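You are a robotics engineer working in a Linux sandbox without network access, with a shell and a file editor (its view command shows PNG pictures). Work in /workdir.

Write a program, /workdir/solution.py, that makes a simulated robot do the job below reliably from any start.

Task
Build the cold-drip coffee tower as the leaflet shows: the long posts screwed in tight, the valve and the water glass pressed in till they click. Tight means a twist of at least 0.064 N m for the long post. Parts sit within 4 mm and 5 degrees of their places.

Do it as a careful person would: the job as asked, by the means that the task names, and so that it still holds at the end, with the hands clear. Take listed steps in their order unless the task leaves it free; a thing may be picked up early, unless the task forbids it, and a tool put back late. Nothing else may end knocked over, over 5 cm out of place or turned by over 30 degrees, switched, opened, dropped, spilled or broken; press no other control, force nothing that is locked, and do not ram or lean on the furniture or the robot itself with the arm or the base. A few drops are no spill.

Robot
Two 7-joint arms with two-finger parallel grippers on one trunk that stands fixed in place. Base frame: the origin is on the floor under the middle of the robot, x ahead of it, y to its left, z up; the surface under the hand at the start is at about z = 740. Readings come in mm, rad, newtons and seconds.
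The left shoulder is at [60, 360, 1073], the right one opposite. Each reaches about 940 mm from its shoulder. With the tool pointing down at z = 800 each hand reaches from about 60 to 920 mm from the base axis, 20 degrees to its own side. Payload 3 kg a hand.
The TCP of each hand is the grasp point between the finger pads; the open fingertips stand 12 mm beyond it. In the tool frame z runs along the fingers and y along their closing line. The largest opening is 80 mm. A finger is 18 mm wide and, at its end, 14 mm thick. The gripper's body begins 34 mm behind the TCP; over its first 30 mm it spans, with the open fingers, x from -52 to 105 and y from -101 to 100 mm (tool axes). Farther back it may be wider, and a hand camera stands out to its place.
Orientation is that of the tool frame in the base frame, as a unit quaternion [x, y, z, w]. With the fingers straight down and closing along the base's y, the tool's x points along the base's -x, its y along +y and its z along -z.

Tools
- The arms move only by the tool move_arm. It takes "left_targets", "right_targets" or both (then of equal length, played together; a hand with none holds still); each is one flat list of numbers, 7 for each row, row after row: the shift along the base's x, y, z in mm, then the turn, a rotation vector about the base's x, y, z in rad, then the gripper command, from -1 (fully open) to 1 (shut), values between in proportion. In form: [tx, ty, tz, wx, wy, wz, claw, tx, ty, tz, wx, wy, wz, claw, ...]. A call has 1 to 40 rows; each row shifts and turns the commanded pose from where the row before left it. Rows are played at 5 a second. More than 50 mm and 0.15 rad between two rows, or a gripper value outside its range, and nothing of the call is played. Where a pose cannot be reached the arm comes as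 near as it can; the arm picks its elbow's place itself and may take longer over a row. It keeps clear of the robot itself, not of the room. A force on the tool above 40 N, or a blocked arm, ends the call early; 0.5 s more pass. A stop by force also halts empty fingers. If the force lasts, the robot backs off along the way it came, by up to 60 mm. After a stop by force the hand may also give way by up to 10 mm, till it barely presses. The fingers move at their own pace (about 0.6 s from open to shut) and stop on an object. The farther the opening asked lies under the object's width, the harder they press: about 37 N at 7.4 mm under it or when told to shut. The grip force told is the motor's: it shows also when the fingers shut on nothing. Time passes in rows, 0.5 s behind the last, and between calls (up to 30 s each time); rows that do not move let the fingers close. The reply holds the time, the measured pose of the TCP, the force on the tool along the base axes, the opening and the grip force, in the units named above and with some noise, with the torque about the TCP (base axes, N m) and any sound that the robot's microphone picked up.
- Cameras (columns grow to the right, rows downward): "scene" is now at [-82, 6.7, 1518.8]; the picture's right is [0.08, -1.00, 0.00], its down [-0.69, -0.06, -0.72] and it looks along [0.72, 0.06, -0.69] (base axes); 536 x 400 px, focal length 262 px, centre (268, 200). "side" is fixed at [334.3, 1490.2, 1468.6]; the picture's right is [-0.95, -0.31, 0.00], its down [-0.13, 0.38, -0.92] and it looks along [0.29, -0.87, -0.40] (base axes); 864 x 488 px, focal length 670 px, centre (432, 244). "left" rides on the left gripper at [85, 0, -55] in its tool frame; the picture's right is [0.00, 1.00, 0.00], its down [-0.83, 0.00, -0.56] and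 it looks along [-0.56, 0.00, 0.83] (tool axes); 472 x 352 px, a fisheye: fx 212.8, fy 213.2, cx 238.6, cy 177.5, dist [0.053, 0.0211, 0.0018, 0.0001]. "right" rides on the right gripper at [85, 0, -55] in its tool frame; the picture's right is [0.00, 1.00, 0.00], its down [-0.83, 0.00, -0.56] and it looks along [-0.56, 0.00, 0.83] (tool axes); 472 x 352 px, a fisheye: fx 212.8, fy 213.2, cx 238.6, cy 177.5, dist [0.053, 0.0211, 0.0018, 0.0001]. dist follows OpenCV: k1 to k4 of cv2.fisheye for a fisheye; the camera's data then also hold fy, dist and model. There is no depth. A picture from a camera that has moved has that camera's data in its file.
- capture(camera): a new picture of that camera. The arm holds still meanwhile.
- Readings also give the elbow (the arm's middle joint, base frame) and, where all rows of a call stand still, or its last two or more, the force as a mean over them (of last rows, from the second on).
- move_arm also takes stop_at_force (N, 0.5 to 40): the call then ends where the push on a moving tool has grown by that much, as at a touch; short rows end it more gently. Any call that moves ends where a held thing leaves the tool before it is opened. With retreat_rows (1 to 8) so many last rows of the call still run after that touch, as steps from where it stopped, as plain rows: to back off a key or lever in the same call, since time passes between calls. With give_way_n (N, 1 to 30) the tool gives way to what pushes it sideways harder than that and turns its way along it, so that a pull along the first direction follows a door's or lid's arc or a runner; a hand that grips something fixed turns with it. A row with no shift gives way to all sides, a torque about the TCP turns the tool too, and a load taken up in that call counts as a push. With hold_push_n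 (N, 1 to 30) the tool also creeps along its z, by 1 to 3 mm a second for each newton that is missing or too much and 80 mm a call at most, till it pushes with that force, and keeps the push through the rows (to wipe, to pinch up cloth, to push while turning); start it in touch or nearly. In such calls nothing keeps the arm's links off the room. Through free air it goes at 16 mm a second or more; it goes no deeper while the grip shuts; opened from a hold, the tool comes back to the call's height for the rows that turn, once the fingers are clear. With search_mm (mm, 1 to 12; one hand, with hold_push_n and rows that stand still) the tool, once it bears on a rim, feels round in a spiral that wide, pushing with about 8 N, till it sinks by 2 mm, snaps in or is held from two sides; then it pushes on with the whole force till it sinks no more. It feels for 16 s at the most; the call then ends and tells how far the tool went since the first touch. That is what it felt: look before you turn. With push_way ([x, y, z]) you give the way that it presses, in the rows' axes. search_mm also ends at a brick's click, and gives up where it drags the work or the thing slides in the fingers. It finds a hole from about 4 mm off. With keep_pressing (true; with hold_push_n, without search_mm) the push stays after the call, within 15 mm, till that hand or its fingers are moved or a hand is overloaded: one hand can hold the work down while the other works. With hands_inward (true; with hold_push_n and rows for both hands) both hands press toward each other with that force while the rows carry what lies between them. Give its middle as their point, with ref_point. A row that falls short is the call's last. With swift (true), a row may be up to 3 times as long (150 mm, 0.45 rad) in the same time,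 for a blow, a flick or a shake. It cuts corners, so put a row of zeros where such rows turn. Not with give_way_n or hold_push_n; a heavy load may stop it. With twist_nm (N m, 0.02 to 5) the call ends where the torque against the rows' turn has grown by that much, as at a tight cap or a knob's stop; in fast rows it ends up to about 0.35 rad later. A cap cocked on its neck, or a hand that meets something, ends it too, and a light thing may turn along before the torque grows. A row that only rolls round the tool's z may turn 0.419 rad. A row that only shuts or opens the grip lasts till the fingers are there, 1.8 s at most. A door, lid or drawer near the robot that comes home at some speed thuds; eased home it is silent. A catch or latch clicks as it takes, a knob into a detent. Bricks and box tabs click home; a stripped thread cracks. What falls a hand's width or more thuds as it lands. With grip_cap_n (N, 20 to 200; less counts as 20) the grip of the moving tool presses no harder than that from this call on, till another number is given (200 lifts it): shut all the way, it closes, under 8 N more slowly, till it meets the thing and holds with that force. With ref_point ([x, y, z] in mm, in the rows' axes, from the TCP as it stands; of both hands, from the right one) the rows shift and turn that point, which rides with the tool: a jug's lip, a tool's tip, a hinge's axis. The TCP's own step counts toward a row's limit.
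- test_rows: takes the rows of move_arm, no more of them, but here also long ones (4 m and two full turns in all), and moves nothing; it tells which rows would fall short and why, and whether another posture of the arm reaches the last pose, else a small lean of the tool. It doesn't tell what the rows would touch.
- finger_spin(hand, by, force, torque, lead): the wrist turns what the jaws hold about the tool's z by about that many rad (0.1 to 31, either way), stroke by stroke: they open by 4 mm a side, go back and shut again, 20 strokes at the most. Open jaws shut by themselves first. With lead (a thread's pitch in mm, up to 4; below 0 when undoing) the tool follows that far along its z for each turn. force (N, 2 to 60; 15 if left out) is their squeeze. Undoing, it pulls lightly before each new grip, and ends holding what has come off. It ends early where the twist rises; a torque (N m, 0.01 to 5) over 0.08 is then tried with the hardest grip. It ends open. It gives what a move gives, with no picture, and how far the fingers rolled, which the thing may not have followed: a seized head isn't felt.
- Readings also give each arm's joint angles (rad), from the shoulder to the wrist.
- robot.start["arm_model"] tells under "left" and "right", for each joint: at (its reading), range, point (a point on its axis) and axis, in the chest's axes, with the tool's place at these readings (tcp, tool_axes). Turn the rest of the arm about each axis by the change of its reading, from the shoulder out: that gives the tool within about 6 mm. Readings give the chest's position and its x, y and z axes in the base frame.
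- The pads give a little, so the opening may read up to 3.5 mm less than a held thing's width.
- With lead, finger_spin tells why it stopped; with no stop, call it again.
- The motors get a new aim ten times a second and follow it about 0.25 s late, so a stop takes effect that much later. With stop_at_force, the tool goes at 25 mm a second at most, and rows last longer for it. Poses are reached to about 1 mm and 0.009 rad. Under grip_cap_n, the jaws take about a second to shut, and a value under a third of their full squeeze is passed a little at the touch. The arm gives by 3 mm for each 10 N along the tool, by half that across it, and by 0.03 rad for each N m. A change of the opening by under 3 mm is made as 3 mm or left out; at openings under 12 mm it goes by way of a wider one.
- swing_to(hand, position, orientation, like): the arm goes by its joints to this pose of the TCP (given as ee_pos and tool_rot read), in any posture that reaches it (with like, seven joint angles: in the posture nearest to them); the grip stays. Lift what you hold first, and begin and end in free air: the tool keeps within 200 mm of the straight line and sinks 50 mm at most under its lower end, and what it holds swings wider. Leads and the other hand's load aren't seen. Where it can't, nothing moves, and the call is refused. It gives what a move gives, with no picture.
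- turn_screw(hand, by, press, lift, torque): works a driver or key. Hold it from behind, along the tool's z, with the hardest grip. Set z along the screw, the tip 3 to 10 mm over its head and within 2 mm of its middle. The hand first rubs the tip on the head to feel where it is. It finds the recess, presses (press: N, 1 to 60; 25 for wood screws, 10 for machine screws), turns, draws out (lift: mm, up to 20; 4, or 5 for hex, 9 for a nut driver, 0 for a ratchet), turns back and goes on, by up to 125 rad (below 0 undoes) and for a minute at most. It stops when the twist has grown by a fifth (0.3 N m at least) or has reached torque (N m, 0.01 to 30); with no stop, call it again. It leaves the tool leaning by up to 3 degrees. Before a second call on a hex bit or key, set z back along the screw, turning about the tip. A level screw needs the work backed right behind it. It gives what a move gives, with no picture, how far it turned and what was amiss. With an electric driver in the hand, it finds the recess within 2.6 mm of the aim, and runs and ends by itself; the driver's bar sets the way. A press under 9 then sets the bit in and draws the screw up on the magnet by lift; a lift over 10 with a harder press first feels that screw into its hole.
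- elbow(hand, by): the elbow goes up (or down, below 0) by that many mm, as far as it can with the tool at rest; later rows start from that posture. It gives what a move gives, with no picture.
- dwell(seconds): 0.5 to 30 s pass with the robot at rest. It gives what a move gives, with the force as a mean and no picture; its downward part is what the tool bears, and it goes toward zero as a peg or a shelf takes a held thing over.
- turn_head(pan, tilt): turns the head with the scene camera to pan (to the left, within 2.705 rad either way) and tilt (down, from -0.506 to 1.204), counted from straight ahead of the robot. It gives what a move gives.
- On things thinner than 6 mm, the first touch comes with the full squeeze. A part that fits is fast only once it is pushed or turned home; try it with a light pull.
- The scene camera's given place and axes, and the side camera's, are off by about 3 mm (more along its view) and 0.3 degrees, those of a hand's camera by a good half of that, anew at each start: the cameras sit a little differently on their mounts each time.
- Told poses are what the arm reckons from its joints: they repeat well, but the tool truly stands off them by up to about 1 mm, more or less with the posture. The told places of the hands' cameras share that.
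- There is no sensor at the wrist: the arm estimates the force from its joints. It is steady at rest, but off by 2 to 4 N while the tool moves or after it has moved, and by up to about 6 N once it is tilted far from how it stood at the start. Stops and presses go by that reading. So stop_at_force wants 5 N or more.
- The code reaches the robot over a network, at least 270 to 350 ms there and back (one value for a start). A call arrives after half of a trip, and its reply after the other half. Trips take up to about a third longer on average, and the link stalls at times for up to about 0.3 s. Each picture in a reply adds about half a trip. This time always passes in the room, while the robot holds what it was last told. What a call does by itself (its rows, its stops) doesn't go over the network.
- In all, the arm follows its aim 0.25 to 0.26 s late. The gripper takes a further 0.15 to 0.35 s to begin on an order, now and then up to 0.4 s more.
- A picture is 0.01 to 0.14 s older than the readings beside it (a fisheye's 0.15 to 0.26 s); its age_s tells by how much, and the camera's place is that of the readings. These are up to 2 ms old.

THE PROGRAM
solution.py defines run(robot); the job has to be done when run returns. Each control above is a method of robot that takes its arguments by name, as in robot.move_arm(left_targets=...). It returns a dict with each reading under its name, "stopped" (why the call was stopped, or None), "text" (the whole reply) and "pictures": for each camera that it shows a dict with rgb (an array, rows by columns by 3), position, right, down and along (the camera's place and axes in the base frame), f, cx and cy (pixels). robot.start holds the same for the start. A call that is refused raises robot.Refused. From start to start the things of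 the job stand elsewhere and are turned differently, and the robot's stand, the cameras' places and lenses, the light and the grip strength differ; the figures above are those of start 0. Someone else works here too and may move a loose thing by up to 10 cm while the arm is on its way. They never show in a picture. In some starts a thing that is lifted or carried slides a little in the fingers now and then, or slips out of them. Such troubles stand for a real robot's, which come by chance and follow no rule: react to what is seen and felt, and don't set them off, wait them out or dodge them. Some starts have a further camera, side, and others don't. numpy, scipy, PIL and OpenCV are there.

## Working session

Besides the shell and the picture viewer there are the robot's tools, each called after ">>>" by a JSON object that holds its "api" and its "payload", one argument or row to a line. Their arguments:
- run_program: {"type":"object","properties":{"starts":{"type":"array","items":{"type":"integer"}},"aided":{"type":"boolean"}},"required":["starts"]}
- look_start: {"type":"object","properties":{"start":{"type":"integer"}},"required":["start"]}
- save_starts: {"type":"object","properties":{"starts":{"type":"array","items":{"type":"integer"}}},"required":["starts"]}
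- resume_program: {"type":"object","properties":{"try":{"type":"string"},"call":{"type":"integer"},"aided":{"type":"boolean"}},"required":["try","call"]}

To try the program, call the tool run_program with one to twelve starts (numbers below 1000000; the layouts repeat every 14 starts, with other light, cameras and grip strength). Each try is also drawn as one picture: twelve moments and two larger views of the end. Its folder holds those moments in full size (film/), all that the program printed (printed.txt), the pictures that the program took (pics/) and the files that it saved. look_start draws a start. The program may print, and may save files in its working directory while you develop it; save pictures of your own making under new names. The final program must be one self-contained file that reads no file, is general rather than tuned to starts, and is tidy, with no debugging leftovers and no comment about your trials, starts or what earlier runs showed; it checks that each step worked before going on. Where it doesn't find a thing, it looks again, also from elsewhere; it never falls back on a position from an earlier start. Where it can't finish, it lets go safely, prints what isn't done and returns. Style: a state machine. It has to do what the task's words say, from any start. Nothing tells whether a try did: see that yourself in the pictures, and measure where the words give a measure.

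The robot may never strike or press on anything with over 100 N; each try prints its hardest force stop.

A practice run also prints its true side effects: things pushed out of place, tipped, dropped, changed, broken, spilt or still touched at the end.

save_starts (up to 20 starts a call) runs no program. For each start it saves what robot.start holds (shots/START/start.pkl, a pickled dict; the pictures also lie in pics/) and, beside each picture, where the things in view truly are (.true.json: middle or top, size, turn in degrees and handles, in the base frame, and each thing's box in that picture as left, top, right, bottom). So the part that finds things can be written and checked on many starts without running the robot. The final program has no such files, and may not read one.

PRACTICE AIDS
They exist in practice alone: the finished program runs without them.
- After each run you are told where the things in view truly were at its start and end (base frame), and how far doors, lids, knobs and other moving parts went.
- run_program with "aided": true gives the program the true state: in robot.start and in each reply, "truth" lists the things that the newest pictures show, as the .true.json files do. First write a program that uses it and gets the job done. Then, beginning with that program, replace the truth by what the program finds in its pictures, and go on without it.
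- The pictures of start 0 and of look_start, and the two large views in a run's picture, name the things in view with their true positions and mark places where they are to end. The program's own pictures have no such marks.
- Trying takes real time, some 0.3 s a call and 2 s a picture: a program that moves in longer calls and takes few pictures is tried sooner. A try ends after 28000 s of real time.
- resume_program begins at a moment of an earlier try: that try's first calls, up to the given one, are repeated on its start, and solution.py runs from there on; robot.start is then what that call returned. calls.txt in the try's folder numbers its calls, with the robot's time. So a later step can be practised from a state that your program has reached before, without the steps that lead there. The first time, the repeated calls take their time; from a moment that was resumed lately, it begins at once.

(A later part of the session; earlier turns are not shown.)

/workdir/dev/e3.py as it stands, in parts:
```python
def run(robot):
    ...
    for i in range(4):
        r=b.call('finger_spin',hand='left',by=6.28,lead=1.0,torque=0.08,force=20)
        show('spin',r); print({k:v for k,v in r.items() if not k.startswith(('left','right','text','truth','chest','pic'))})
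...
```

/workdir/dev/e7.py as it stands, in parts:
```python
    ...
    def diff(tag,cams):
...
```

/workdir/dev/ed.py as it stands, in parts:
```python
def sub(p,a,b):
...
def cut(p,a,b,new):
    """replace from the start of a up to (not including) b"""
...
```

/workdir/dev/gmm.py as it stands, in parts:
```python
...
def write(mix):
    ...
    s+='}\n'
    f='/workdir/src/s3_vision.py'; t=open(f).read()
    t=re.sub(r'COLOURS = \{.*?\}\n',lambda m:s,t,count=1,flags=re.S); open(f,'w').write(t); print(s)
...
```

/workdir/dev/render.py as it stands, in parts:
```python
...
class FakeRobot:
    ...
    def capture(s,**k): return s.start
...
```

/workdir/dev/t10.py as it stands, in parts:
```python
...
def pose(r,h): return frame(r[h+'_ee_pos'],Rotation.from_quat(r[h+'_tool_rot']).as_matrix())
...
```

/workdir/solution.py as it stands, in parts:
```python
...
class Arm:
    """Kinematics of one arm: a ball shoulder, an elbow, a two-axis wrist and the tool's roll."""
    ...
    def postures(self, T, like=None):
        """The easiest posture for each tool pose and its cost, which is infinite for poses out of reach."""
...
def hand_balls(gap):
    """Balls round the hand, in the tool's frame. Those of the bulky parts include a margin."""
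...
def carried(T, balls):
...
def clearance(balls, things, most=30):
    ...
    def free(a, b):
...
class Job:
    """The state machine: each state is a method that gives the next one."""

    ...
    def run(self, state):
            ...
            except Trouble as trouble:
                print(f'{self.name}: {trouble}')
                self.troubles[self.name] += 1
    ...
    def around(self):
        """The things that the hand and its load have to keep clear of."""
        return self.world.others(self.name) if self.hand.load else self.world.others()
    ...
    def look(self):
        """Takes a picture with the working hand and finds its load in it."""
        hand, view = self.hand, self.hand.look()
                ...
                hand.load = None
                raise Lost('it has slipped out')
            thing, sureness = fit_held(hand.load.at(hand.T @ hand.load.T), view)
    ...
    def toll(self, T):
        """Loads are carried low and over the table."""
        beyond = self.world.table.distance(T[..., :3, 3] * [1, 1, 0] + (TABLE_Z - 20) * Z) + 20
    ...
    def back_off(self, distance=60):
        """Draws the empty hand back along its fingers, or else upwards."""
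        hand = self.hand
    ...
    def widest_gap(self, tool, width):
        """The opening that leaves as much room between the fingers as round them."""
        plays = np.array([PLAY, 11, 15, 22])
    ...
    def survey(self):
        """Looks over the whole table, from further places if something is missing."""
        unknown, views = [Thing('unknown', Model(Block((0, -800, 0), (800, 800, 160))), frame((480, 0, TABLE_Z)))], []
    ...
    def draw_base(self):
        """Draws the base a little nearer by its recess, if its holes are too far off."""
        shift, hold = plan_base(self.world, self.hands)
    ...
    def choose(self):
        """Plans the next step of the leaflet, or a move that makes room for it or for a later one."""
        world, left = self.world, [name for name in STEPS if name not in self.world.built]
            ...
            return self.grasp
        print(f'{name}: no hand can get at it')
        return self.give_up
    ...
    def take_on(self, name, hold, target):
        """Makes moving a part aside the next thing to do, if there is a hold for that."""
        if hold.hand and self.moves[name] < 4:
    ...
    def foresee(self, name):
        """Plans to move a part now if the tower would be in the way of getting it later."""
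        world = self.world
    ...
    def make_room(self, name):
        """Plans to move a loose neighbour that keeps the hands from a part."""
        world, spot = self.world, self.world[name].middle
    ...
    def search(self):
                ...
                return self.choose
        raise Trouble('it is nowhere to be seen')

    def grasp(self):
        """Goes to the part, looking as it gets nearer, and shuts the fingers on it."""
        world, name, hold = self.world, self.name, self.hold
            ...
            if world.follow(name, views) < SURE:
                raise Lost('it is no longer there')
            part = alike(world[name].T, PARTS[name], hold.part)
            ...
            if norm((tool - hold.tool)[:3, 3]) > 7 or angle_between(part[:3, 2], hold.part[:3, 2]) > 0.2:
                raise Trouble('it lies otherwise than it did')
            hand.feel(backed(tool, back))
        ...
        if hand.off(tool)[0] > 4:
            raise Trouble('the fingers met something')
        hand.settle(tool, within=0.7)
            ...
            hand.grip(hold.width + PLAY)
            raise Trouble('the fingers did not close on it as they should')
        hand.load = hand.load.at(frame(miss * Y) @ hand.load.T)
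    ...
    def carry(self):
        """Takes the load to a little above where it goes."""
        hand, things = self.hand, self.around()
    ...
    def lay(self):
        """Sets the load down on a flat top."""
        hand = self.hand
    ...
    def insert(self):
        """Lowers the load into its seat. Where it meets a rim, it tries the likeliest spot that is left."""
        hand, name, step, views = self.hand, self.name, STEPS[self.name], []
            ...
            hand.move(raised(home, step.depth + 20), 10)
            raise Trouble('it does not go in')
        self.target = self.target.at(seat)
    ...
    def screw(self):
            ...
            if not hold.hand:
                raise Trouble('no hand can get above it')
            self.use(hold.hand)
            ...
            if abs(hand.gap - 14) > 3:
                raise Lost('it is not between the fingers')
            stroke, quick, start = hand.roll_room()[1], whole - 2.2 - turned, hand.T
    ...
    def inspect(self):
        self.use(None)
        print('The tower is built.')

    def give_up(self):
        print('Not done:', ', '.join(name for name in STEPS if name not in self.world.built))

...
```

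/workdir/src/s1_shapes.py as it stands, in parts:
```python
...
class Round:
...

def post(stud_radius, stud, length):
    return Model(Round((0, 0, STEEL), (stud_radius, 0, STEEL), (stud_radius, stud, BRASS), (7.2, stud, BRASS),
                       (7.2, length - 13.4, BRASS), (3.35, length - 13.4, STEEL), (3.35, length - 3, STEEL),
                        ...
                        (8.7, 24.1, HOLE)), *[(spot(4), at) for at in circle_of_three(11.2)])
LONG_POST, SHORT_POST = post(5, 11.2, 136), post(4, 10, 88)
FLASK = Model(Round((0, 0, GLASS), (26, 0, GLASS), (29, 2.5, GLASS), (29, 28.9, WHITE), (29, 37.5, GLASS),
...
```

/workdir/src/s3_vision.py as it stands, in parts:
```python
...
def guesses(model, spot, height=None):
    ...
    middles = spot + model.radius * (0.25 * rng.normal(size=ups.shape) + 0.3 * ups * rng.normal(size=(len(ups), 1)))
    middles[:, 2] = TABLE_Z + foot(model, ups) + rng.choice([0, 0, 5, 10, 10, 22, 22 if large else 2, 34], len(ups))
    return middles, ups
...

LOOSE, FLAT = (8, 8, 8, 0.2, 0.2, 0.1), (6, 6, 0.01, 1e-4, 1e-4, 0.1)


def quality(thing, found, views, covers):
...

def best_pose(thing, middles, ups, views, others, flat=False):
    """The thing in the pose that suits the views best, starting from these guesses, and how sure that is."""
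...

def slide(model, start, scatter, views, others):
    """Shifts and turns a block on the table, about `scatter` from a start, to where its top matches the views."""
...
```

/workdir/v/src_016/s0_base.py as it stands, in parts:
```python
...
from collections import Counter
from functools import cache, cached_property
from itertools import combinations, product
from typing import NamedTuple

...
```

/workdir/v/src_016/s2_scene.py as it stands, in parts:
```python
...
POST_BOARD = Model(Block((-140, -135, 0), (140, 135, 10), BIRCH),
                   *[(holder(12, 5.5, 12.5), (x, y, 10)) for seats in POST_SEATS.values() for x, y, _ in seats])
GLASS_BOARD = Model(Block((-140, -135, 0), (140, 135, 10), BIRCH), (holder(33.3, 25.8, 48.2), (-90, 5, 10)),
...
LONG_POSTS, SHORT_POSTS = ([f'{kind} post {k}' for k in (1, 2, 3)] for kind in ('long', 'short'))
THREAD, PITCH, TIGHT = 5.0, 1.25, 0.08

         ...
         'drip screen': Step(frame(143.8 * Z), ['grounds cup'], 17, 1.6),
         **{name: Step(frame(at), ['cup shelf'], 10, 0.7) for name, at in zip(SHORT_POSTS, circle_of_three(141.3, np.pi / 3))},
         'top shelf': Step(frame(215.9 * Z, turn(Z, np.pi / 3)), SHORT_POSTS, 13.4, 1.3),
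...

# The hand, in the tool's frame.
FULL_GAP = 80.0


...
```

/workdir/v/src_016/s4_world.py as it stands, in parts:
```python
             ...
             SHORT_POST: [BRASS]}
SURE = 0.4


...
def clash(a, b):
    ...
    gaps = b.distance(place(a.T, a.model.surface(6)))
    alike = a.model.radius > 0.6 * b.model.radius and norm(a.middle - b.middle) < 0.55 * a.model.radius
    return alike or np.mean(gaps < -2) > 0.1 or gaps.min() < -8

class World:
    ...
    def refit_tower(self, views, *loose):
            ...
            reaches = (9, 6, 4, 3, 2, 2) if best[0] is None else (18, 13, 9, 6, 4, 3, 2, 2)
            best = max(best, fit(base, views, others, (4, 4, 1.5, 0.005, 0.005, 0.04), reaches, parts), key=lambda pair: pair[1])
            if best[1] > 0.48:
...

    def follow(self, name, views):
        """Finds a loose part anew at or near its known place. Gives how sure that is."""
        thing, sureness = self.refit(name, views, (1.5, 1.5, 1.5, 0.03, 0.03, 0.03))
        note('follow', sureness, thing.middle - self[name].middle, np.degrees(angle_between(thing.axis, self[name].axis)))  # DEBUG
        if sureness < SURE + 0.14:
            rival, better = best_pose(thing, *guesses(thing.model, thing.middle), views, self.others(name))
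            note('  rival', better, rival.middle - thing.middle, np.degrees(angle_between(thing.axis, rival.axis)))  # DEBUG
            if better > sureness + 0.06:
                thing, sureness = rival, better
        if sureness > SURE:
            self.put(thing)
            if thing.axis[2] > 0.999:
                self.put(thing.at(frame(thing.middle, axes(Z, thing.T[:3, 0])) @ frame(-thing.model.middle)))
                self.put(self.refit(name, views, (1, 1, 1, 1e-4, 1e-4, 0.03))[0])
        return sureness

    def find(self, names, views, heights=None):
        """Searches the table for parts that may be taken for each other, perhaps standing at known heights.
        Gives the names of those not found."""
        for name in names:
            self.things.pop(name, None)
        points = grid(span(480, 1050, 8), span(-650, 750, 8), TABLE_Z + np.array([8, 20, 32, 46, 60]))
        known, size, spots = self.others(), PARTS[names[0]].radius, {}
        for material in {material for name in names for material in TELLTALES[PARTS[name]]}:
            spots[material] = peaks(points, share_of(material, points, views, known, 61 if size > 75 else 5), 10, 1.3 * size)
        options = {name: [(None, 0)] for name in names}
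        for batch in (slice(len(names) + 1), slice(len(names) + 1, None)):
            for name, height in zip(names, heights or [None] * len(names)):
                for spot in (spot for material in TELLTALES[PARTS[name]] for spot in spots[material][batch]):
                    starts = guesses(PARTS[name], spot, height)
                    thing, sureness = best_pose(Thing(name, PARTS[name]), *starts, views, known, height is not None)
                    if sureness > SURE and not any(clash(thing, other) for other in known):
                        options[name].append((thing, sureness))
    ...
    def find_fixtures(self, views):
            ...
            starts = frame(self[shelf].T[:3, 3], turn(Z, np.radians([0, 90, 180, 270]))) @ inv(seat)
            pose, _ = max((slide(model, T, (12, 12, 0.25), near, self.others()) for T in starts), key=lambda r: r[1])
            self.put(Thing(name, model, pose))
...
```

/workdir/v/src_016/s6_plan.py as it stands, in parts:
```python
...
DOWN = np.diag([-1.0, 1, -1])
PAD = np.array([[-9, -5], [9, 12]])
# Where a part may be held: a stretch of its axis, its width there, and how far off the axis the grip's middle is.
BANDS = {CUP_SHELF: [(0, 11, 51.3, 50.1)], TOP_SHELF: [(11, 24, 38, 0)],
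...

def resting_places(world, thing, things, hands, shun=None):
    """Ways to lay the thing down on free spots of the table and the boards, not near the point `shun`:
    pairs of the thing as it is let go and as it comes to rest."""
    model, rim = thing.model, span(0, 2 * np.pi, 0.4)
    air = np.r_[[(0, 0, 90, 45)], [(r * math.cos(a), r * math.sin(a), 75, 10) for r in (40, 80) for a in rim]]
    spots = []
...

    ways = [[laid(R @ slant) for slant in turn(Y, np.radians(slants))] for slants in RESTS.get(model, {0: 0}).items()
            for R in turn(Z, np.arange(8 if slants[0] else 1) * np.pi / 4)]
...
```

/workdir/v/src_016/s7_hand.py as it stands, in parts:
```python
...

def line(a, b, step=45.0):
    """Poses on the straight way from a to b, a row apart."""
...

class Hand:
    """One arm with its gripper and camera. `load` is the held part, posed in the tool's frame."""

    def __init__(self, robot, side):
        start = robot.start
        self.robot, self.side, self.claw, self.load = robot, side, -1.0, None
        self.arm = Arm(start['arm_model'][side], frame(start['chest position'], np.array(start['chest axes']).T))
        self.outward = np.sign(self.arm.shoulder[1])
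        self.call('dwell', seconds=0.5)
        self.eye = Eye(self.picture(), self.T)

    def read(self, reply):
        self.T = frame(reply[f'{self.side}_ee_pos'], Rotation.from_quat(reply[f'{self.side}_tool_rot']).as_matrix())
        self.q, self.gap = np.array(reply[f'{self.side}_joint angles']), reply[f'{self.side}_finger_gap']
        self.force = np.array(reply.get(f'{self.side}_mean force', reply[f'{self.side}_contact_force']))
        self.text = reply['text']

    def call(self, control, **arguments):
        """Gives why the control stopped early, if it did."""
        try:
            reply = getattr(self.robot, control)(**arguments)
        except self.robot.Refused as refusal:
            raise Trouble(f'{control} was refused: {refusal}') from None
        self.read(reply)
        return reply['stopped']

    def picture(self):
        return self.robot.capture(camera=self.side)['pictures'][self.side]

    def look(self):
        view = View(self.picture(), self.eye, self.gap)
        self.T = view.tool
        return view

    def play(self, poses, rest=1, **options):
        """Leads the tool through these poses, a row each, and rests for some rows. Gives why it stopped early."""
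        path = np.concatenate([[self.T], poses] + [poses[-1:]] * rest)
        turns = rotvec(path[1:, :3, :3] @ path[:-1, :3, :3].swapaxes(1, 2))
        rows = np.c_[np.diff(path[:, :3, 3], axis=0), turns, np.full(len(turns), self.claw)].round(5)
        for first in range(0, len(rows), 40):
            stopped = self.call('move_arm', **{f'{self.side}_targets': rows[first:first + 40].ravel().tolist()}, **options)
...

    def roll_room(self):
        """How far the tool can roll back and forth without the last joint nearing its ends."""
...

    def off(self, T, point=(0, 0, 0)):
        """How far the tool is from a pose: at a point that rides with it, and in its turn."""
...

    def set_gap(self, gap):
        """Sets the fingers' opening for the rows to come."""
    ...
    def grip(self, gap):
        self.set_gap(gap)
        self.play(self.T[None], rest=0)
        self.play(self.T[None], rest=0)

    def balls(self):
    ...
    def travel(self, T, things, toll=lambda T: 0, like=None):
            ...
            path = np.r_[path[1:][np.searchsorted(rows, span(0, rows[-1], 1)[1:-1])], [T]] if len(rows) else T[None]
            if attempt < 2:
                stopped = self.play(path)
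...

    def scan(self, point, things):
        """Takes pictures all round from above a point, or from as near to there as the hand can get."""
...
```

```bash
cd /workdir/dev; python3 - <<'E'
from ed import *
# ---- shapes and seats
sub('s1_shapes.py','''def post(stud_radius, stud, length):
    return Model(Round((0, 0, STEEL), (stud_radius, 0, STEEL), (stud_radius, stud, BRASS),''','''def post(stud_radius, stud, metal, length):
    return Model(Round((0, 0, metal), (stud_radius, 0, metal), (stud_radius, stud, BRASS),''')
sub('s1_shapes.py',"post(5, 11.2, 136), post(4, 10, 88)","post(5, 11.2, STEEL, 136), post(4, 15.8, BRASS, 88)")
sub('s1_shapes.py',"""*[(holder(12, 5.5, 12.5), (x, y, 10)) for seats in POST_SEATS.values() for x, y, _ in seats])""",
"""*[(holder(12, 5.5, 12.5), (x, y, 10)) for x, y, _ in POST_SEATS[LONG_POST]],
                   *[(holder(12, 5, 17.5), (x, y, 10)) for x, y, _ in POST_SEATS[SHORT_POST]])""")
cut('s2_scene.py',"         **{name: Step(frame(at), ['cup shelf'], 10","\n# The hand","""         **{name: Step(frame(at), ['cup shelf'], 15.8, 0.7) for name, at in zip(SHORT_POSTS, circle_of_three(135.5, np.pi / 3))},
         'top shelf': Step(frame(210.2 * Z, turn(Z, np.pi / 3)), SHORT_POSTS, 13.4, 1.3),
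         'valve': Step(frame(194.4 * Z), ['top shelf'], 31, 2, clicks=True),
         'water glass': Step(frame(239.2 * Z), ['valve'], 11, 1.5, clicks=True),
         'lid': Step(frame(311.4 * Z), ['water glass'], 6.7, 2)}
""")
sub('s2_scene.py',"THREAD, PITCH, TIGHT = 5.0, 1.25, 0.08","# A long post's thread: its length and pitch, the turn in which it surely runs free, and the twist that ends it.\nTHREAD, PITCH, FREE_RUN, TIGHT = 5.0, 1.25, 21.5, 0.08")
sub('s2_scene.py',"# The hand, in the tool's frame.\nFULL_GAP = 80.0\n","# The hand, in the tool's frame. PAD gives the corners of a finger's pad in x and z.\nFULL_GAP, SHUT_GAP, PAD = 80.0, 1.5, np.array([[-9, -5], [9, 12]])\n")
sub('s6_plan.py',"PAD = np.array([[-9, -5], [9, 12]])\n","")
# ---- vision
sub('s3_vision.py',"""    middles[:, 2] = TABLE_Z + foot(model, ups) + rng.choice(""","""    if spot[2] < TABLE_Z + 100:
        middles[:, 2] = TABLE_Z + foot(model, ups) + rng.choice(""")
cut('s3_vision.py',"def best_pose(","def slide(",'''def polish(thing, sureness, views, covers, others, tries):
    """Fits a doubtful thing again and again from a little beside its pose. Gives the best pose and its sureness."""
    rng = np.random.default_rng(0)
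    for k in range(tries):
        if sureness < CERTAIN:
            shake = twist(rng.normal(size=6) * np.repeat([2.5, 0.06 * (1 + k % 4)], 3), thing.middle)
            rival, found = fit(thing.at(shake @ thing.T), views, others, LOOSE)
            thing, sureness = max((thing, sureness), (rival, quality(rival, found, views, covers)), key=itemgetter(1))
    return thing, sureness


def best_pose(thing, middles, ups, views, others, flat=False):
    """The thing in the pose that suits the views best, starting from these guesses, and how sure that is."""
    near, covers = best_views(middles.mean(0), views, others, 6)
    poses = climb(thing.model, middles, ups, near, covers, flat) if near else []
    fitted = [fit(turn_to_holes(thing.at(T), near, covers), near, others, FLAT if flat else LOOSE) for T in poses]
    thing, sureness = max([(t, quality(t, found, near, covers)) for t, found in fitted] + [(thing, 0)], key=itemgetter(1))
    return polish(thing, sureness, near, covers, others, 0 if flat or sureness < SURE - 0.05 else 4 + 24 // len(near))


def fit_held(thing, view, downs):
    """Finds a held thing anew, also where it has slid or swung between the fingers. `downs` are the ways, in the
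    tool's frame, in which its weight has pulled since it was last seen."""
    model, covers, spread = thing.model, [view.cover([])], np.array([0.7, 0.5, 0.7, 0.005, 0.012, 0.01])
    rng, count, load = np.random.default_rng(0), 2000, inv(view.tool) @ thing.T
    down = unit(rng.dirichlet([0.3] * len(downs), count) @ downs * [1, 0, 1])
    hanging = np.clip(angle_about(Y, place(load, [model.middle])[0], down), -1.2, 1.2)
    slid, swung = rng.triangular(-14, 0, 42, (count, 1)), hanging * rng.triangular(-0.2, 0, 1, count) * rng.integers(2, size=count)
    loads = np.r_[[load], frame(slid * down, turn(Y, swung)) @ load]
    pads = grid(span(*PAD[:, 0], 3), [-view.gap / 2, view.gap / 2], span(*PAD[:, 1], 3))
    pinched = np.abs(model.distance(place(inv(loads), pads)).min(1) + 0.8) < 1.8
    poses = view.tool @ loads[pinched]
    middles, ups = place(poses, [model.middle])[:, 0], poses[:, :3, 2]
    score = rate(model, middles, ups, [view], covers) if len(poses) else np.zeros(0)
    fitted = [fit(thing, [view], [], spread)]
    while len(fitted) < 7 and score.max(initial=-9) > -9:
        best = score.argmax()
        fitted.append(fit(thing.at(poses[best]), [view], [], 1.5 * spread))
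        score[norm(np.c_[middles - middles[best], 30 * (ups - ups[best])], axis=1) < 2.5] = -9
    rated = np.array([quality(*pair, [view], covers) for pair in fitted])
    note('  held', rated, [round(float(norm(t.middle - thing.middle)), 1) for t, _ in fitted], pinched[0]) if rated.max() > rated[0] + 0.025 or not pinched[0] else None  # DEBUG
    best = np.argmax([max(rated[0] + 0.04, SURE - 0.04) if pinched[0] else -1, *rated[1:]])
    return fitted[best][0], rated[best]


''')
sub('s3_vision.py',"LOOSE, FLAT = (8, 8, 8, 0.2, 0.2, 0.1), (6, 6, 0.01, 1e-4, 1e-4, 0.1)\n","LOOSE, FLAT = (8, 8, 8, 0.2, 0.2, 0.1), (6, 6, 0.01, 1e-4, 1e-4, 0.1)\nSURE, CERTAIN = 0.4, 0.6\n")
sub('s4_world.py',"SURE = 0.4\n","")
sub('s0_base.py',"from typing import","from operator import itemgetter\nfrom typing import")
# ---- world
sub('s4_world.py',"""    alike = a.model.radius > 0.6 * b.model.radius and norm(a.middle - b.middle) < 0.55 * a.model.radius
    return alike or""","""    least = a.model.radius * (0.9 if {a.name, b.name} <= {*GLASSWARE} else 0.55 * (a.model.radius > 0.6 * b.model.radius))
    return norm(a.middle - b.middle) < least or""")
sub('s4_world.py',"reaches, parts), key=lambda pair: pair[1])","reaches, parts), key=itemgetter(1))")
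s=open('/workdir/src/s4_world.py').read().replace("key=lambda r: r[1]","key=itemgetter(1)"); open('/workdir/src/s4_world.py','w').write(s)
cut('s4_world.py',"    def follow(self","    def find(self",'''    def follow(self, name, views):
        """Finds a loose part anew at or near its known place. Gives how sure that is."""
        thing, sureness = self.refit(name, views, (1.5, 1.5, 1.5, 0.03, 0.03, 0.03))
        note('follow', sureness, thing.middle - self[name].middle, np.degrees(angle_between(thing.axis, self[name].axis)))  # DEBUG
        if sureness < CERTAIN - 0.05:
            others = self.others(name)
            for rival, better in (polish(thing, sureness, views, [view.cover(others) for view in views], others, 20),
                                  best_pose(thing, *guesses(thing.model, thing.middle), views, others)):
                note('  rival', better, rival.middle - thing.middle, np.degrees(angle_between(thing.axis, rival.axis)))  # DEBUG
                if better > sureness + 0.06:
                    thing, sureness = rival, better
        if sureness > SURE:
            self.put(thing)
            if thing.axis[2] > 0.999:
                self.put(thing.at(frame(thing.middle, axes(Z, thing.T[:3, 0])) @ frame(-thing.model.middle)))
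                self.put(self.refit(name, views, (1, 1, 1, 1e-4, 1e-4, 0.03))[0])
        return sureness

    def sits(self, name, views):
        """Whether these views show a part in its seat."""
        seat = Thing(name, PARTS[name], self.true_seat(name, views))
        options = []
        for height in span(0, STEPS[name].depth + 3, 4):
            self.put(seat.at(frame(height * Z) @ seat.T))
            thing, sureness = self.refit(name, views, (2, 2, 2, 0.04, 0.04, 0.03))
            options.append((thing, sureness + 0.05 * (height == 0)))
        thing, sureness = max(options, key=itemgetter(1))
        note('sits', sureness, thing.middle - seat.middle, np.degrees(angle_between(thing.axis, seat.axis)), np.array([q for _, q in options]))  # DEBUG
        self.put(self.seat(name))
        return sureness > SURE - 0.05 and norm(thing.middle - seat.middle) < 3.5 and angle_between(thing.axis, seat.axis) < 0.08

''')
sub('s4_world.py',"""        points = grid(span(480, 1050, 8), span(-650, 750, 8), TABLE_Z + np.array([8, 20, 32, 46, 60]))
""","""        points = np.concatenate([grid(span(480, 1050, 8), span(-650, 750, 8), TABLE_Z + np.array([8, 20, 32, 46, 60]))]
                                + [self[name].middle + grid(span(-72, 72, 8), span(-72, 72, 8), [10, 24, 40, 60, 100])
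                                   for name in DISCS if name in self.built])
""")
# ---- planning
sub('s6_plan.py','''def resting_places(world, thing, things, hands, shun=None):
    """Ways to lay the thing down on free spots of the table and the boards, not near the point `shun`:
    pairs of the thing as it is let go and as it comes to rest."""
    model, rim = thing.model, span(0, 2 * np.pi, 0.4)
''','''def resting_places(world, thing, things, hands, shun=None, rests=None):
    """Ways to lay the thing down on free spots of the table and the boards, not near the point `shun`:
    pairs of the thing as it is let go and as it comes to rest."""
    model, rim, rests = thing.model, span(0, 2 * np.pi, 0.4), rests or RESTS.get(thing.model, {0: 0})
''')
sub('s6_plan.py',"for slants in RESTS.get(model, {0: 0}).items()","for slants in rests.items()")
# ---- hand
cut('s7_hand.py',"class Hand:","    def roll_room",'''class Hand:
    """One arm with its gripper and camera. `T` is the tool's measured pose, `aim` the one that the arm is
    taken to hold, and `load` the held part, posed in the tool's frame."""

    def __init__(self, robot, side):
        start = robot.start
        self.robot, self.side, self.claw, self.load, self.heard = robot, side, -1.0, None, ''
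        self.arm = Arm(start['arm_model'][side], frame(start['chest position'], np.array(start['chest axes']).T))
        self.outward = np.sign(self.arm.shoulder[1])
        self.call('dwell', seconds=0.5)
        self.eye = Eye(self.picture(), self.T)

    @property
    def held(self):
        return self.load.at(self.T @ self.load.T)

    def call(self, control, **arguments):
        """Uses a control and takes in the readings. Gives the reply."""
        try:
            reply = getattr(self.robot, control)(**arguments)
        except self.robot.Refused as refusal:
            raise Trouble(f'{control} was refused: {refusal}') from None
        place_, turn_ = reply[f'{self.side}_ee_pos'], Rotation.from_quat(reply[f'{self.side}_tool_rot'])
        self.T = self.aim = frame(place_, turn_.as_matrix())
        self.q, self.gap = np.array(reply[f'{self.side}_joint angles']), reply[f'{self.side}_finger_gap']
        self.heard += str(reply.get('heard', ''))
        return reply

    def picture(self):
        return self.robot.capture(camera=self.side)['pictures'][self.side]

    def look(self):
        view = View(self.picture(), self.eye, self.gap)
        self.T = view.tool
        return view

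    def play(self, poses, rest=1, **options):
        """Leads the tool through these poses, a row each, and rests for some rows. Gives why it stopped early."""
        path = np.concatenate([[self.aim], poses] + [poses[-1:]] * rest)
        turns = rotvec(path[1:, :3, :3] @ path[:-1, :3, :3].swapaxes(1, 2))
        rows = np.c_[np.diff(path[:, :3, 3], axis=0), turns, np.full(len(turns), self.claw)].round(5)
        for first in range(0, len(rows), 40):
            reply = self.call('move_arm', **{f'{self.side}_targets': rows[first:first + 40].ravel().tolist()}, **options)
            if reply['stopped']:
                return reply['stopped']
        if self.near(path[-1], 2):
            self.aim = between(path[-1], self.T, 0.35)
        return None

    def near(self, T, distance):
        return norm((T - self.T)[:3, 3]) < distance and norm(rotvec(T[:3, :3] @ self.T[:3, :3].T)) < distance / 100

    def move(self, T, step=45.0, **options):
        return self.play(line(self.aim, T, step), **options)

    def feel(self, T, step=5):
        """Goes slowly to a pose where nothing should be in the way."""
        if self.move(T, step, stop_at_force=10) and not self.near(T, 2.5):
            raise Trouble(f'the {self.side} hand met something')

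    def lower(self, distance, force):
        """Goes straight down till the push has grown by this force. Gives whether it has."""
        return bool(self.move(raised(self.aim, -distance), 1.5, stop_at_force=force))

    def roll(self, angle, step=0.4, pitch=0.0):
        """Turns the tool about its own axis, following a thread. Gives how far it has turned."""
        start, angles = self.aim, span(0, angle, step)[1:]
        self.play(start @ frame(angles[:, None] * Z * pitch / (2 * np.pi), turn(Z, angles)))
        return angle + (rotvec(start[:3, :3].T @ self.T[:3, :3])[2] - angle + np.pi) % (2 * np.pi) - np.pi

''')
cut('s7_hand.py',"    def off(self","    def set_gap",'')
sub('s7_hand.py','''        self.set_gap(gap)
        self.play(self.T[None], rest=0)
        self.play(self.T[None], rest=0)
''','''        self.set_gap(gap)
        if self.play(self.aim[None], rest=0):
            self.play(self.aim[None], rest=0)
''')
cut('s7_hand.py',"            if attempt < 2:","    def scan(",'''            stopped = self.play(path) if attempt < 2 else self.swing(T, goal[0])
            if self.load and self.gap < SHUT_GAP:
                raise Trouble('it has slipped out')
            if self.near(T, 5):
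                return
            if stopped and 'force' in stopped:
                break
        raise Trouble(f'the {self.side} hand was stopped on its way: {stopped}')

    def swing(self, T, q):
        return self.call('swing_to', hand=self.side, position=T[:3, 3].tolist(), like=q.tolist(),
                         orientation=Rotation.from_matrix(T[:3, :3]).as_quat().tolist())['stopped']

''')
cut('s7_hand.py',"def line(a","class Hand",'''def between(a, b, shares):
    """Poses so far along the straight way from a to b."""
    shares = np.asarray(shares)[..., None]
    return frame(a[:3, 3] + shares * (b - a)[:3, 3], spin(shares * rotvec(b[:3, :3] @ a[:3, :3].T)) @ a[:3, :3])


def line(a, b, step):
    """Poses on the straight way from a to b, a row apart."""
    rows = max(norm((b - a)[:3, 3]) / step, norm(rotvec(b[:3, :3] @ a[:3, :3].T)) / min(0.14, step / 60), 1)
    return between(a, b, span(0, 1, 1 / rows)[1:])


''')
sub('s7_hand.py',"""        place_, turn_ = reply[f'{self.side}_ee_pos'], Rotation.from_quat(reply[f'{self.side}_tool_rot'])
        self.T = self.aim = frame(place_, turn_.as_matrix())
""","""        self.T = self.aim = frame(reply[f'{self.side}_ee_pos'], Rotation.from_quat(reply[f'{self.side}_tool_rot']).as_matrix())
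""")
E
cat > /workdir/src/s8_job.py <<'E'
# ------------------------------------------------------------------------------------------------ the job

PATIENCE = 10


class Groping:
    """Where a seat may truly be, against where it was seen, as tries at it fail."""

    def __init__(self, play, turns):
        errors = np.random.default_rng(0).normal(size=(900, 3)) * np.resize([1, 1, 2], (900, 1)) * (0.5 + 0.4 * play)
        self.poses = frame(errors * [1, 1, 0], turn(Z, errors[:, 2] / 62 * turns))
        self.play, self.marks, self.chance, self.best = play, circle_of_three(0) * np.array(turns), np.ones(900), np.eye(4)
        self.catches = np.array([self.caught(T) for T in self.poses])

    def caught(self, T):
        return norm((place(self.poses, self.marks) - place(T, self.marks))[..., :2], axis=-1).max(-1) < self.play

    def rule_out(self, T):
        self.chance[self.caught(T)] *= 0.15
        self.best = self.poses[(self.catches @ self.chance).argmax()]


class Job:
    """The state machine: each state is a method that gives the next one."""

    def __init__(self, robot):
        self.hands, self.world = [Hand(robot, side) for side in ('right', 'left')], World()
        self.hand, self.name, self.hold, self.target, self.seating = self.hands[0], 'base', None, None, False
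        self.troubles, self.moves, self.turned = Counter(), Counter(), {}
        self.unforeseen, self.down = LOOSE_PARTS[1:], Z

    def run(self, state):
        while state:
            try:
                save_state(self, state)  # DEBUG
                state = state()
            except Trouble as trouble:
                print(f'{self.name}: {trouble}')
                self.troubles[self.name] += 1
                state = self.recover if self.troubles[self.name] < PATIENCE + 3 else self.give_up

    def around(self):
        """The things that the hand and its load have to keep clear of."""
        return self.world.others(self.name) if self.hand.load else self.world.others()

    def use(self, hand):
        for other in self.hands:
            if other is not hand:
                other.park(self.world.others())
        self.hand = hand or self.hand

    def look(self):
        """Takes a picture with the working hand and finds its load in it."""
        hand, view = self.hand, self.hand.look()
        downs, self.down = np.array([self.down, -hand.T[2, :3]]), -hand.T[2, :3]
        if hand.load:
            if hand.gap < SHUT_GAP:
                raise Trouble('it has slipped out')
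            thing, sureness = fit_held(hand.held, view, downs)
            note('load', sureness, (inv(hand.T) @ thing.T)[:3, 3] - hand.load.T[:3, 3], np.degrees(angle_between(thing.axis, hand.held.axis)), 'gap', hand.gap)  # DEBUG
            hand.load, view.held = thing.at(inv(hand.T) @ thing.T), [thing]
        return view

    def lost(self, why):
        """Forgets where the part is, so that it will be looked for."""
        self.hand.load = None
        self.world.things.pop(self.name, None)
        self.turned.pop(self.name, None)
        return Trouble(why)

    def toll(self, T):
        """Loads are carried low and over the table."""
        beyond = self.world.table.distance(T[..., :3, 3] * [1, 1, 0] + (TABLE_Z - 20) * Z) + 20
        return np.maximum(T[..., 2, 3] - TABLE_Z - 100, 0) / 150 + np.clip(beyond / 10, 0, 3)

    def back_off(self, distance=60):
        """Draws the empty hand back along its fingers, or else upwards."""
        hand, T = self.hand, self.hand.aim
        ways = np.array([backed(T, distance), raised(backed(T, distance / 2), distance / 2), raised(T, distance)])
        room = np.min([clearance(carried(T + share * (ways - T), hand.balls()), self.around(), 5)
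                       for share in (0.2, 0.4, 0.7, 1)], 0)
        hand.move(ways[(np.where(hand.arm.postures(ways, hand.q)[1] < np.inf, room, -99) - [0, 1, 1.5]).argmax()], 15)

    def widest_gap(self, tool, width):
        """The opening that leaves as much room between the fingers as round them."""
        plays = np.array([PLAY, 11, 15, 22])
        gaps = np.minimum(width + plays, FULL_GAP)
        poses = np.array([backed(tool, back) for back in (0, 15, 30, 50)])
        room = [clearance(carried(poses, hand_balls(round(gap))), self.world.others(self.name), 12).min() for gap in gaps]
        return gaps[np.minimum(plays / 2, room).argmax()]

    def let_go(self):
        hand = self.hand
        self.world.put(hand.held)
        hand.grip(self.widest_gap(hand.T, max(self.hold.width, hand.gap)))
        hand.load = None
        self.back_off()

    def survey(self):
        """Looks over the whole table, from further places if something is missing."""
        unknown, views = [Thing('unknown', Model(Block((0, -800, 0), (800, 800, 160))), frame((480, 0, TABLE_Z)))], []
        for x, ys in ((700, (120, 380)), (620, (20, 260)), (760, (220, 500))):
            for hand in self.hands:
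                for y in ys:
                    views += hand.scan(np.array([x, y * hand.outward, 0]), unknown)
                hand.park(unknown)
                balance([view for view in views if view.eye is hand.eye])
            if not self.world.understand(views):
                break
        check_truth(self.world)  # DEBUG
        return self.draw_base if self.world.table else self.give_up

    def draw_base(self):
        """Draws the base a little nearer by its recess, if its holes are too far off."""
        shift, hold = plan_base(self.world, self.hands)
        note('shift', shift, hold.cost)  # DEBUG
        if norm(shift) == 0 or not hold.hand or self.moves['base']:
            return self.choose
        self.use(hold.hand)
        hand, start = self.hand, self.world['base'].T
        hand.set_gap(hold.width + PLAY)
        hand.travel(raised(hold.tool, 60), self.around())
        self.world.refit_tower([self.look()])
        tool = self.world['base'].T @ inv(start) @ hold.tool
        hand.move(raised(tool, 12), 20)
        hand.move(tool, 3, stop_at_force=8)
        if hand.near(tool, 3):
            self.moves['base'] += 1
            hand.move(frame(shift + 4 * unit(shift)) @ tool, 5, stop_at_force=25)
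            hand.move(frame(-3 * unit(shift)) @ hand.T, 5)
        self.world.set_base(frame((hand.T - tool)[:3, 3]) @ self.world['base'].T)
        hand.move(raised(hand.T, 90), 25)
        base, views = self.world['base'], [self.look()]
        base, sureness = best_pose(base, *guesses(BASE, base.middle, 0), views, self.world.others('base'), flat=True)
        note('base', sureness, base.middle - self.world['base'].middle)  # DEBUG
        if sureness < SURE:
            return self.survey
        self.world.set_base(base.T)
        return self.choose

    def choose(self):
        """Plans the next step of the leaflet, or a move that makes room for it or for a later one."""
        world, left = self.world, [name for name in STEPS if name not in self.world.built]
        if not left or max(self.troubles.values(), default=0) >= PATIENCE:
            return self.finish
        for self.name in left:
            if self.name not in world.things and (self.name == left[0] or self.troubles[self.name] < 3):
                return self.search
        self.name = name = left[0]
        if name in self.turned:
            return self.reach_post
        while world.built and self.unforeseen:
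            if self.foresee(self.unforeseen[0]):
                return self.grasp
            self.unforeseen.pop(0)
        seat = world.seat(name)
        self.hold, self.target = plan(world, self.hands, world[name], seat, world.others(name))
        self.seating = self.target is seat
        note('plan', name, describe(self.hold), 'seat' if self.seating else self.target.middle)  # DEBUG
        if self.hold.hand or self.make_room(name):
            return self.grasp
        self.troubles[name] += 2
        raise self.lost('no hand can get at it')

    def plan_aside(self, name, without=(), shun=None):
        world = self.world
        return plan(world, self.hands, world[name], world.seat(name), world.others(name, *without), world.later(name), shun)

    def take_on(self, name, hold, target):
        """Makes moving a part aside the next thing to do, if there is a hold for that."""
        if hold.hand and self.moves[name] < 4:
            note('aside', name, describe(hold), target.middle)  # DEBUG
            self.name, self.hold, self.target, self.seating = name, hold, target, False
            self.moves[name] += 1
            return True
        return False

    def foresee(self, name):
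        """Plans to move a part now if the tower would be in the way of getting it later."""
        world = self.world
        if name not in world.things:
            return False
        cost = plan(world, self.hands, world[name], world.seat(name), world.later(name))[0].cost
        note('foresee', name, cost) if cost > 6 else None  # DEBUG
        if cost < 10:
            return False
        hold, target = self.plan_aside(name)
        return self.take_on(name, hold, target) if hold.cost < cost - 2 else cost == np.inf and self.make_room(name)

    def make_room(self, name):
        """Plans to move a loose neighbour that keeps the hands from a part."""
        world, spot = self.world, self.world[name].middle
        loose = [thing for thing in world.others(name, *world.built) if thing.name in LOOSE_PARTS]
        for other in sorted(loose, key=lambda thing: norm(thing.middle - spot))[:3]:
            if self.plan_aside(name, [other.name])[0].hand and self.take_on(other.name, *self.plan_aside(other.name, shun=spot)):
                return True
        return False

    def search(self):
        """Looks for a part that has gone: first where the hand is, then all over the table."""
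        last, views = self.hand.T[:3, 3], []
        points = sorted(grid([680], [-380, -130, 130, 380], [0]), key=lambda point: norm(point - last))
        for point in [last] + points:
            self.use(min(self.hands, key=lambda hand: norm(hand.arm.shoulder - point)) if views else self.hand)
            views += self.hand.scan(point, self.around())
            if views and not self.world.find([self.name], views):
                note('found', self.world.debug[-1])  # DEBUG
                check_truth(self.world, self.name)  # DEBUG
                return self.choose
        self.troubles[self.name] += 2
        raise Trouble('it is nowhere to be seen')

    def grasp(self):
        """Goes to the part, looking as it gets nearer, and shuts the fingers on it."""
        world, name, hold = self.world, self.name, self.hold
        self.use(hold.hand)
        hand, grip, tool, views = self.hand, inv(hold.part) @ hold.tool, hold.tool, []
        hand.set_gap(self.widest_gap(tool, hold.width))
        hand.travel(backed(tool, 70), self.around())
        for back in (35, 15):
            views.append(self.look())
            sureness = world.follow(name, views)
            part = alike(world[name].T, PARTS[name], hold.part)
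            tool = part @ grip
            moved = norm((tool - hold.tool)[:3, 3]) > 7 or angle_between(part[:3, 2], hold.part[:3, 2]) > 0.2
            if sureness < (CERTAIN - 0.05 if moved else SURE):
                raise self.lost('it is no longer there')
            if moved:
                raise Trouble('it lies otherwise than it did')
            hand.feel(backed(tool, back))
        hand.move(tool, 4, stop_at_force=8)
        if not hand.near(tool, 4):
            raise Trouble('the fingers met something')
        self.look()
        load = world[name].at(frame((inv(tool) @ hand.T)[1, 3] * Y) @ inv(hand.T) @ part)
        at = (inv(tool) @ hand.T)[:3, 3]  # DEBUG
        hand.grip(hold.width + 3)
        hand.grip(0)
        note('gap', hand.gap - hold.width, at)  # DEBUG
        if not -5 < hand.gap - hold.width < 3:
            hand.grip(hold.width + PLAY)
            raise self.lost('the fingers did not close on it as they should')
        hand.load = load
        return self.lift

    def lift(self):
        hand = self.hand
        for _ in range(3):
            stopped = hand.move(raised(hand.aim, rise(hand.held, self.around())), 10)
            self.look()
            if stopped:
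                raise Trouble(stopped)
            if rise(hand.held, self.around()) < 12:
                break
        return self.carry

    def carry(self):
        """Takes the load to a little above where it goes."""
        hand, things = self.hand, self.around()
        hold = plan_setting(hand, self.target, things)
        note('setting', describe(hold))  # DEBUG
        if not hold.hand:
            return self.find_rest
        self.target = self.target.at(hold.part)
        hand.travel(raised(hold.tool, rise(self.target, things) + 15), things, self.toll)
        return self.insert if self.seating else self.lay

    def find_rest(self):
        """Chooses a place to lay the load down: so that it rests, or else in any way."""
        hand, things = self.hand, self.around()
        self.moves[self.name] += 1
        for rests in (None, {slant: slant for slant in range(0, 181, 15)}):
            stops = [stop for stop, _ in resting_places(self.world, hand.held, things, [hand], rests=rests)]
            costs = [plan_setting(hand, stop, things).cost for stop in stops]
            if min(costs, default=np.inf) < np.inf and self.moves[self.name] < 2 * PATIENCE:
                self.target, self.seating = stops[np.argmin(costs)], False
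                return self.carry
        return self.give_up

    def lay(self):
        """Sets the load down on a flat top."""
        hand = self.hand
        self.look()
        hand.feel(raised(alike(self.target.T, self.target.model, hand.held.T) @ inv(hand.load.T), 6))
        hand.lower(25, 5)
        self.let_go()
        return self.choose

    def insert(self):
        """Lowers the load into its seat. Where it meets a rim, it tries the likeliest spot that is left."""
        hand, name, step, views = self.hand, self.name, STEPS[self.name], []
        for height in (rise(self.target, self.around()), step.depth + 6):
            views.append(self.look())
            seat = alike(self.world.true_seat(name, views), PARTS[name], hand.held.T)
            hand.feel(raised(seat @ inv(hand.load.T), height))
        self.target, groping = self.target.at(seat), Groping(step.play, name in DISCS)
        for _ in range(16):
            hand.feel(raised(seat @ groping.best @ inv(hand.load.T), step.depth + 4))
            touched = hand.lower(step.depth + 14, 7)
            note('peck', groping.best[:2, 3], np.degrees(groping.best[1, 0]), '->', (inv(seat) @ hand.held.T)[:3, 3], touched)  # DEBUG
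            if touched and self.height() < step.depth - 3.5:
                return self.press
            groping.rule_out(inv(seat) @ hand.held.T)
            hand.move(raised(hand.aim, max(step.depth + 5 - self.height(), 5)), 5)
            self.look()
        raise Trouble('it does not go in')

    def height(self):
        """How high the load is above its seat."""
        return (self.hand.held.T - self.target.T)[2, 3]

    def press(self):
        """Pushes the load, which has entered its seat, home: till it clicks, or else till it is down."""
        hand, clicks = self.hand, STEPS[self.name].clicks
        slack, hand.heard = 2.5 + THREAD * (self.name in LONG_POSTS), ''
        for force in (30, 34, 37) if clicks else (12, 18):
            if 'snap' in hand.heard if clicks else self.height() < slack:
                break
            hand.lower(self.height() + 20, force)
            hand.move(raised(hand.T, 0.5))
            self.look()
            note('press', self.height())  # DEBUG
        if 'snap' not in hand.heard and self.height() > slack + 1:
            raise Trouble('it does not go home')
        if self.name in LONG_POSTS:
            self.turned[self.name] = 0
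            return self.reach_post
        self.let_go()
        return self.accept if 'snap' in hand.heard else self.check

    def reach_post(self):
        """Brings a hand straight above a long post that stands in its hole."""
        world, name, hand = self.world, self.name, self.hand
        if hand.load:
            world.set_base(frame((hand.held.T - world.seat(name).T)[:3, 3]) @ world['base'].T)
            if angle_between(hand.T[:3, 2], -Z) < 0.05 and norm((hand.T - hand.held.T)[:2, 3]) < 4:
                hand.load = None
                world.put(world.seat(name))
                return self.screw
            self.let_go()
        world.put(world.seat(name))
        hold = plan_screwing(self.hands, world[name], world.others(name))
        if not hold.hand:
            raise Trouble('no hand can get above it')
        self.use(hold.hand)
        self.hand.set_gap(34)
        self.hand.travel(raised(hold.tool, 50), self.around())
        world.refit_tower([self.look()], name)
        world.put(world.seat(name))
        self.hand.feel(frame(world[name].T[:3, 3] - hold.part[:3, 3]) @ hold.tool)
        return self.screw

    def wind_back(self):
        """Opens the fingers round the post and rolls the hand back as far as it goes."""
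        hand = self.hand
        hand.grip(28)
        hand.roll(hand.roll_room()[0])
        hand.move(frame(self.world[self.name].T[:3, 3] + SCREW_GRIP * Z, axes(-Z, hand.T[:3, 0])), 5)

    def screw(self):
        """Turns a long post down, stroke by stroke, as far as it surely runs free."""
        hand, name = self.hand, self.name
        while self.turned[name] < FREE_RUN - 0.3:
            self.wind_back()
            hand.grip(0)
            if abs(hand.gap - 14) > 3:
                hand.grip(28)
                raise self.lost('it is not between the fingers')
            angle = hand.roll(min(hand.roll_room()[1], FREE_RUN - self.turned[name]), 0.3, PITCH)
            self.turned[name] += angle
            note('stroke', angle, hand.T[:3, 3] - self.world[name].T[:3, 3]) if norm((hand.T - self.world[name].T)[:2, 3]) > 1.5 or angle < 2 else None  # DEBUG
            if angle < 0.2:
                raise Trouble('the hand cannot turn it')
        return self.tighten

    def tighten(self):
        """Turns a long post on till its twist rises, and then again to see that it goes no further."""
        hand, name = self.hand, self.name
        for _ in range(10):
            self.wind_back()
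            reply = hand.call('finger_spin', hand=hand.side, by=4, force=20, torque=TIGHT, lead=PITCH)
            hand.set_gap(hand.gap)
            self.turned[name] += reply['fingers rolled']
            note('spin', reply['fingers rolled'], self.turned[name], reply['strokes'], hand.T[:3, 3] - self.world[name].T[:3, 3])  # DEBUG
            self.world.set_base(frame((hand.T - self.world[name].T)[:3, 3]) @ self.world['base'].T)
            self.world.put(self.world.seat(name))
            if 'twist' in (reply['stopped'] or '') and reply['fingers rolled'] < 0.6:
                self.back_off()
                return self.accept
        raise Trouble('it does not get tight')

    def check(self):
        """Looks whether a part sits in its seat, and if in doubt from all round."""
        world, name, hand = self.world, self.name, self.hand
        if world.sits(name, [self.look()]) or world.sits(name, hand.scan(world['base'].middle, self.around())):
            return self.accept
        raise self.lost('it is not in its seat')

    def accept(self):
        """Counts a part as built."""
        world, name = self.world, self.name
        world.built.append(name)
        world.put(world.seat(name))
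        if name in LONG_POSTS:
            world.refit_tower([self.look()])
        check_truth(world, name)  # DEBUG
        return self.choose

    def recover(self):
        """Gets the hand free after a step has gone wrong. A load is tried once more and then laid down."""
        hand = self.hand
        if hand.load and hand.gap < SHUT_GAP:
            self.lost('it has slipped out')
        if hand.load:
            hand.move(raised(hand.aim, rise(hand.held, self.around())), 10)
            self.look()
            again = self.seating and self.troubles[self.name] % 2 and self.troubles[self.name] < PATIENCE
            return self.carry if again else self.find_rest
        if not self.world.table:
            return self.survey if self.troubles[self.name] < 3 else self.give_up
        if self.name in self.turned:
            hand.grip(28)
        if clearance(carried(hand.T, hand.balls()), self.around()) < 20:
            self.back_off(40)
        return self.choose

    def finish(self):
        self.use(None)
        return self.report

    def give_up(self):
        """Sets down what is held, right where the hand is, and draws the hands back as far as that works."""
        with suppress(Trouble):
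            if self.hand.load:
                for _ in range(10):
                    if self.hand.lower(50, 5):
                        break
                self.let_go()
            if self.world.table:
                self.use(None)
        return self.report

    def report(self):
        left = [name for name in STEPS if name not in self.world.built]
        print('Not done: ' + ', '.join(left) if left else 'The tower is built.')


def run(robot):
    robot = Recorder(robot)  # DEBUG
    if resume(robot): return  # DEBUG
    job = Job(robot)
    job.run(job.survey)
E
cd /workdir/dev; python3 - <<'E'
from ed import *
sub('s0_base.py',"from functools","from contextlib import suppress\nfrom functools")
E
cd ..; ./mk.sh; python3 -m pyflakes solution.py 2>/dev/null | head; cd dev; ./par.sh t3.py "0 1 2 3 4 5 6" "7 8 9 10 11 12 13" | cut -c1-220
```

```text
2014 solution.py
0 44s [] 0.54/0.00 0.54/0.49 0.62/0.41 0.67/0.58 0.55/0.47 0.67/0.47 0.64/0.00 0.63/0.00 0.67/0.00
 grounds cup [120.5 167.9 7.6] +125
 [(0.55, 'grounds cup', [761, -15, 793]), (0.47, 'grounds cup', [642, -40, 782])]
1 34s [] 0.60/0.00 0.59/0.48 0.55/0.47 0.67/0.54 0.71/0.49 0.66/0.46 0.64/0.00 0.67/0.00 0.73/0.00
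 
2 40s [] 0.53/0.00 0.53/0.43 0.53/0.41 0.67/0.48 0.63/0.48 0.64/0.40 0.50/0.00 0.54/0.00 0.72/0.00
 drip screen [-0.6 4.3 -0.9] -13; short post 3 [ 3.7 -3.5 0.6] +1; valve [-2.5 -0.6 3.4] +8
 [(0.5, 'valve', [897, -225, 765])]
 [(0.54, 'drip screen', [737, -432, 763])]
3 36s [] 0.68/0.00 0.60/0.52 0.67/0.50 0.71/0.48 0.69/0.45 0.68/0.46 0.63/0.00 0.65/0.00 0.58/0.00
 
4 32s [] 0.57/0.00 0.57/0.46 0.54/0.47 0.69/0.51 0.68/0.54 0.67/0.48 0.57/0.00 0.65/0.00 0.65/0.00
 
5 32s [] 0.58/0.00 0.61/0.41 0.52/0.48 0.59/0.46 0.57/0.48 0.55/0.43 0.52/0.00 0.56/0.00 0.70/0.00
 valve [-1.2 1.5 0.3] +3
 [(0.52, 'valve', [827, -234, 762])]
6 53s [] 0.65/0.00 0.61/0.50 0.67/0.48 0.69/0.45 0.63/0.49 0.74/0.48 0.62/0.00 0.61/0.00 0.68/0.00
 
7 41s [] 0.58/0.00 0.56/0.48 0.62/0.45 0.70/0.46 0.71/0.48 0.70/0.44 0.65/0.00 0.63/0.00 0.54/0.00
 
8 40s [] 0.59/0.00 0.60/0.43 0.49/0.48 0.67/0.48 0.60/0.50 0.70/0.46 0.65/0.00 0.63/0.00 0.70/0.00
 
9 51s [] 0.55/0.00 0.52/0.44 0.54/0.00 0.65/0.47 0.61/0.50 0.66/0.44 0.60/0.00 0.61/0.00 0.71/0.00
 
10 42s [] 0.49/0.00 0.49/0.45 0.54/0.41 0.63/0.51 0.64/0.47 0.73/0.44 0.55/0.00 0.62/0.00 0.74/0.00
 
11 44s [] 0.60/0.00 0.50/0.43 0.54/0.40 0.65/0.42 0.64/0.49 0.76/0.45 0.63/0.00 0.63/0.00 0.65/0.00
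 
12 32s [] 0.59/0.00 0.55/0.52 0.68/0.00 0.65/0.52 0.61/0.49 0.70/0.45 0.63/0.00 0.63/0.00 0.73/0.00
 
13 34s [] 0.56/0.00 0.55/0.43 0.54/0.47 0.68/0.55 0.70/0.46 0.68/0.44 0.54/0.00 0.67/0.00 0.73/0.00
 valve [ 1.3 -0.1 2. ] +6
 [(0.54, 'valve', [699, -71, 753])]Traceback (most recent call last):
  File "<stdin>", line 7, in <module>
  File "/workdir/dev/ed.py", line 3, in sub
    s=open(p).read(); assert s.count(a)==1,(p,s.count(a),a); open(p,'w').write(s.replace(a,b))
                             ^^^^^^^^^^^^^
AssertionError: ('/workdir/src/s1_shapes.py', 0, '*[(holder(12, 5.5, 12.5), (x, y, 10)) for seats in POST_SEATS.values() for x, y, _ in seats])')
```

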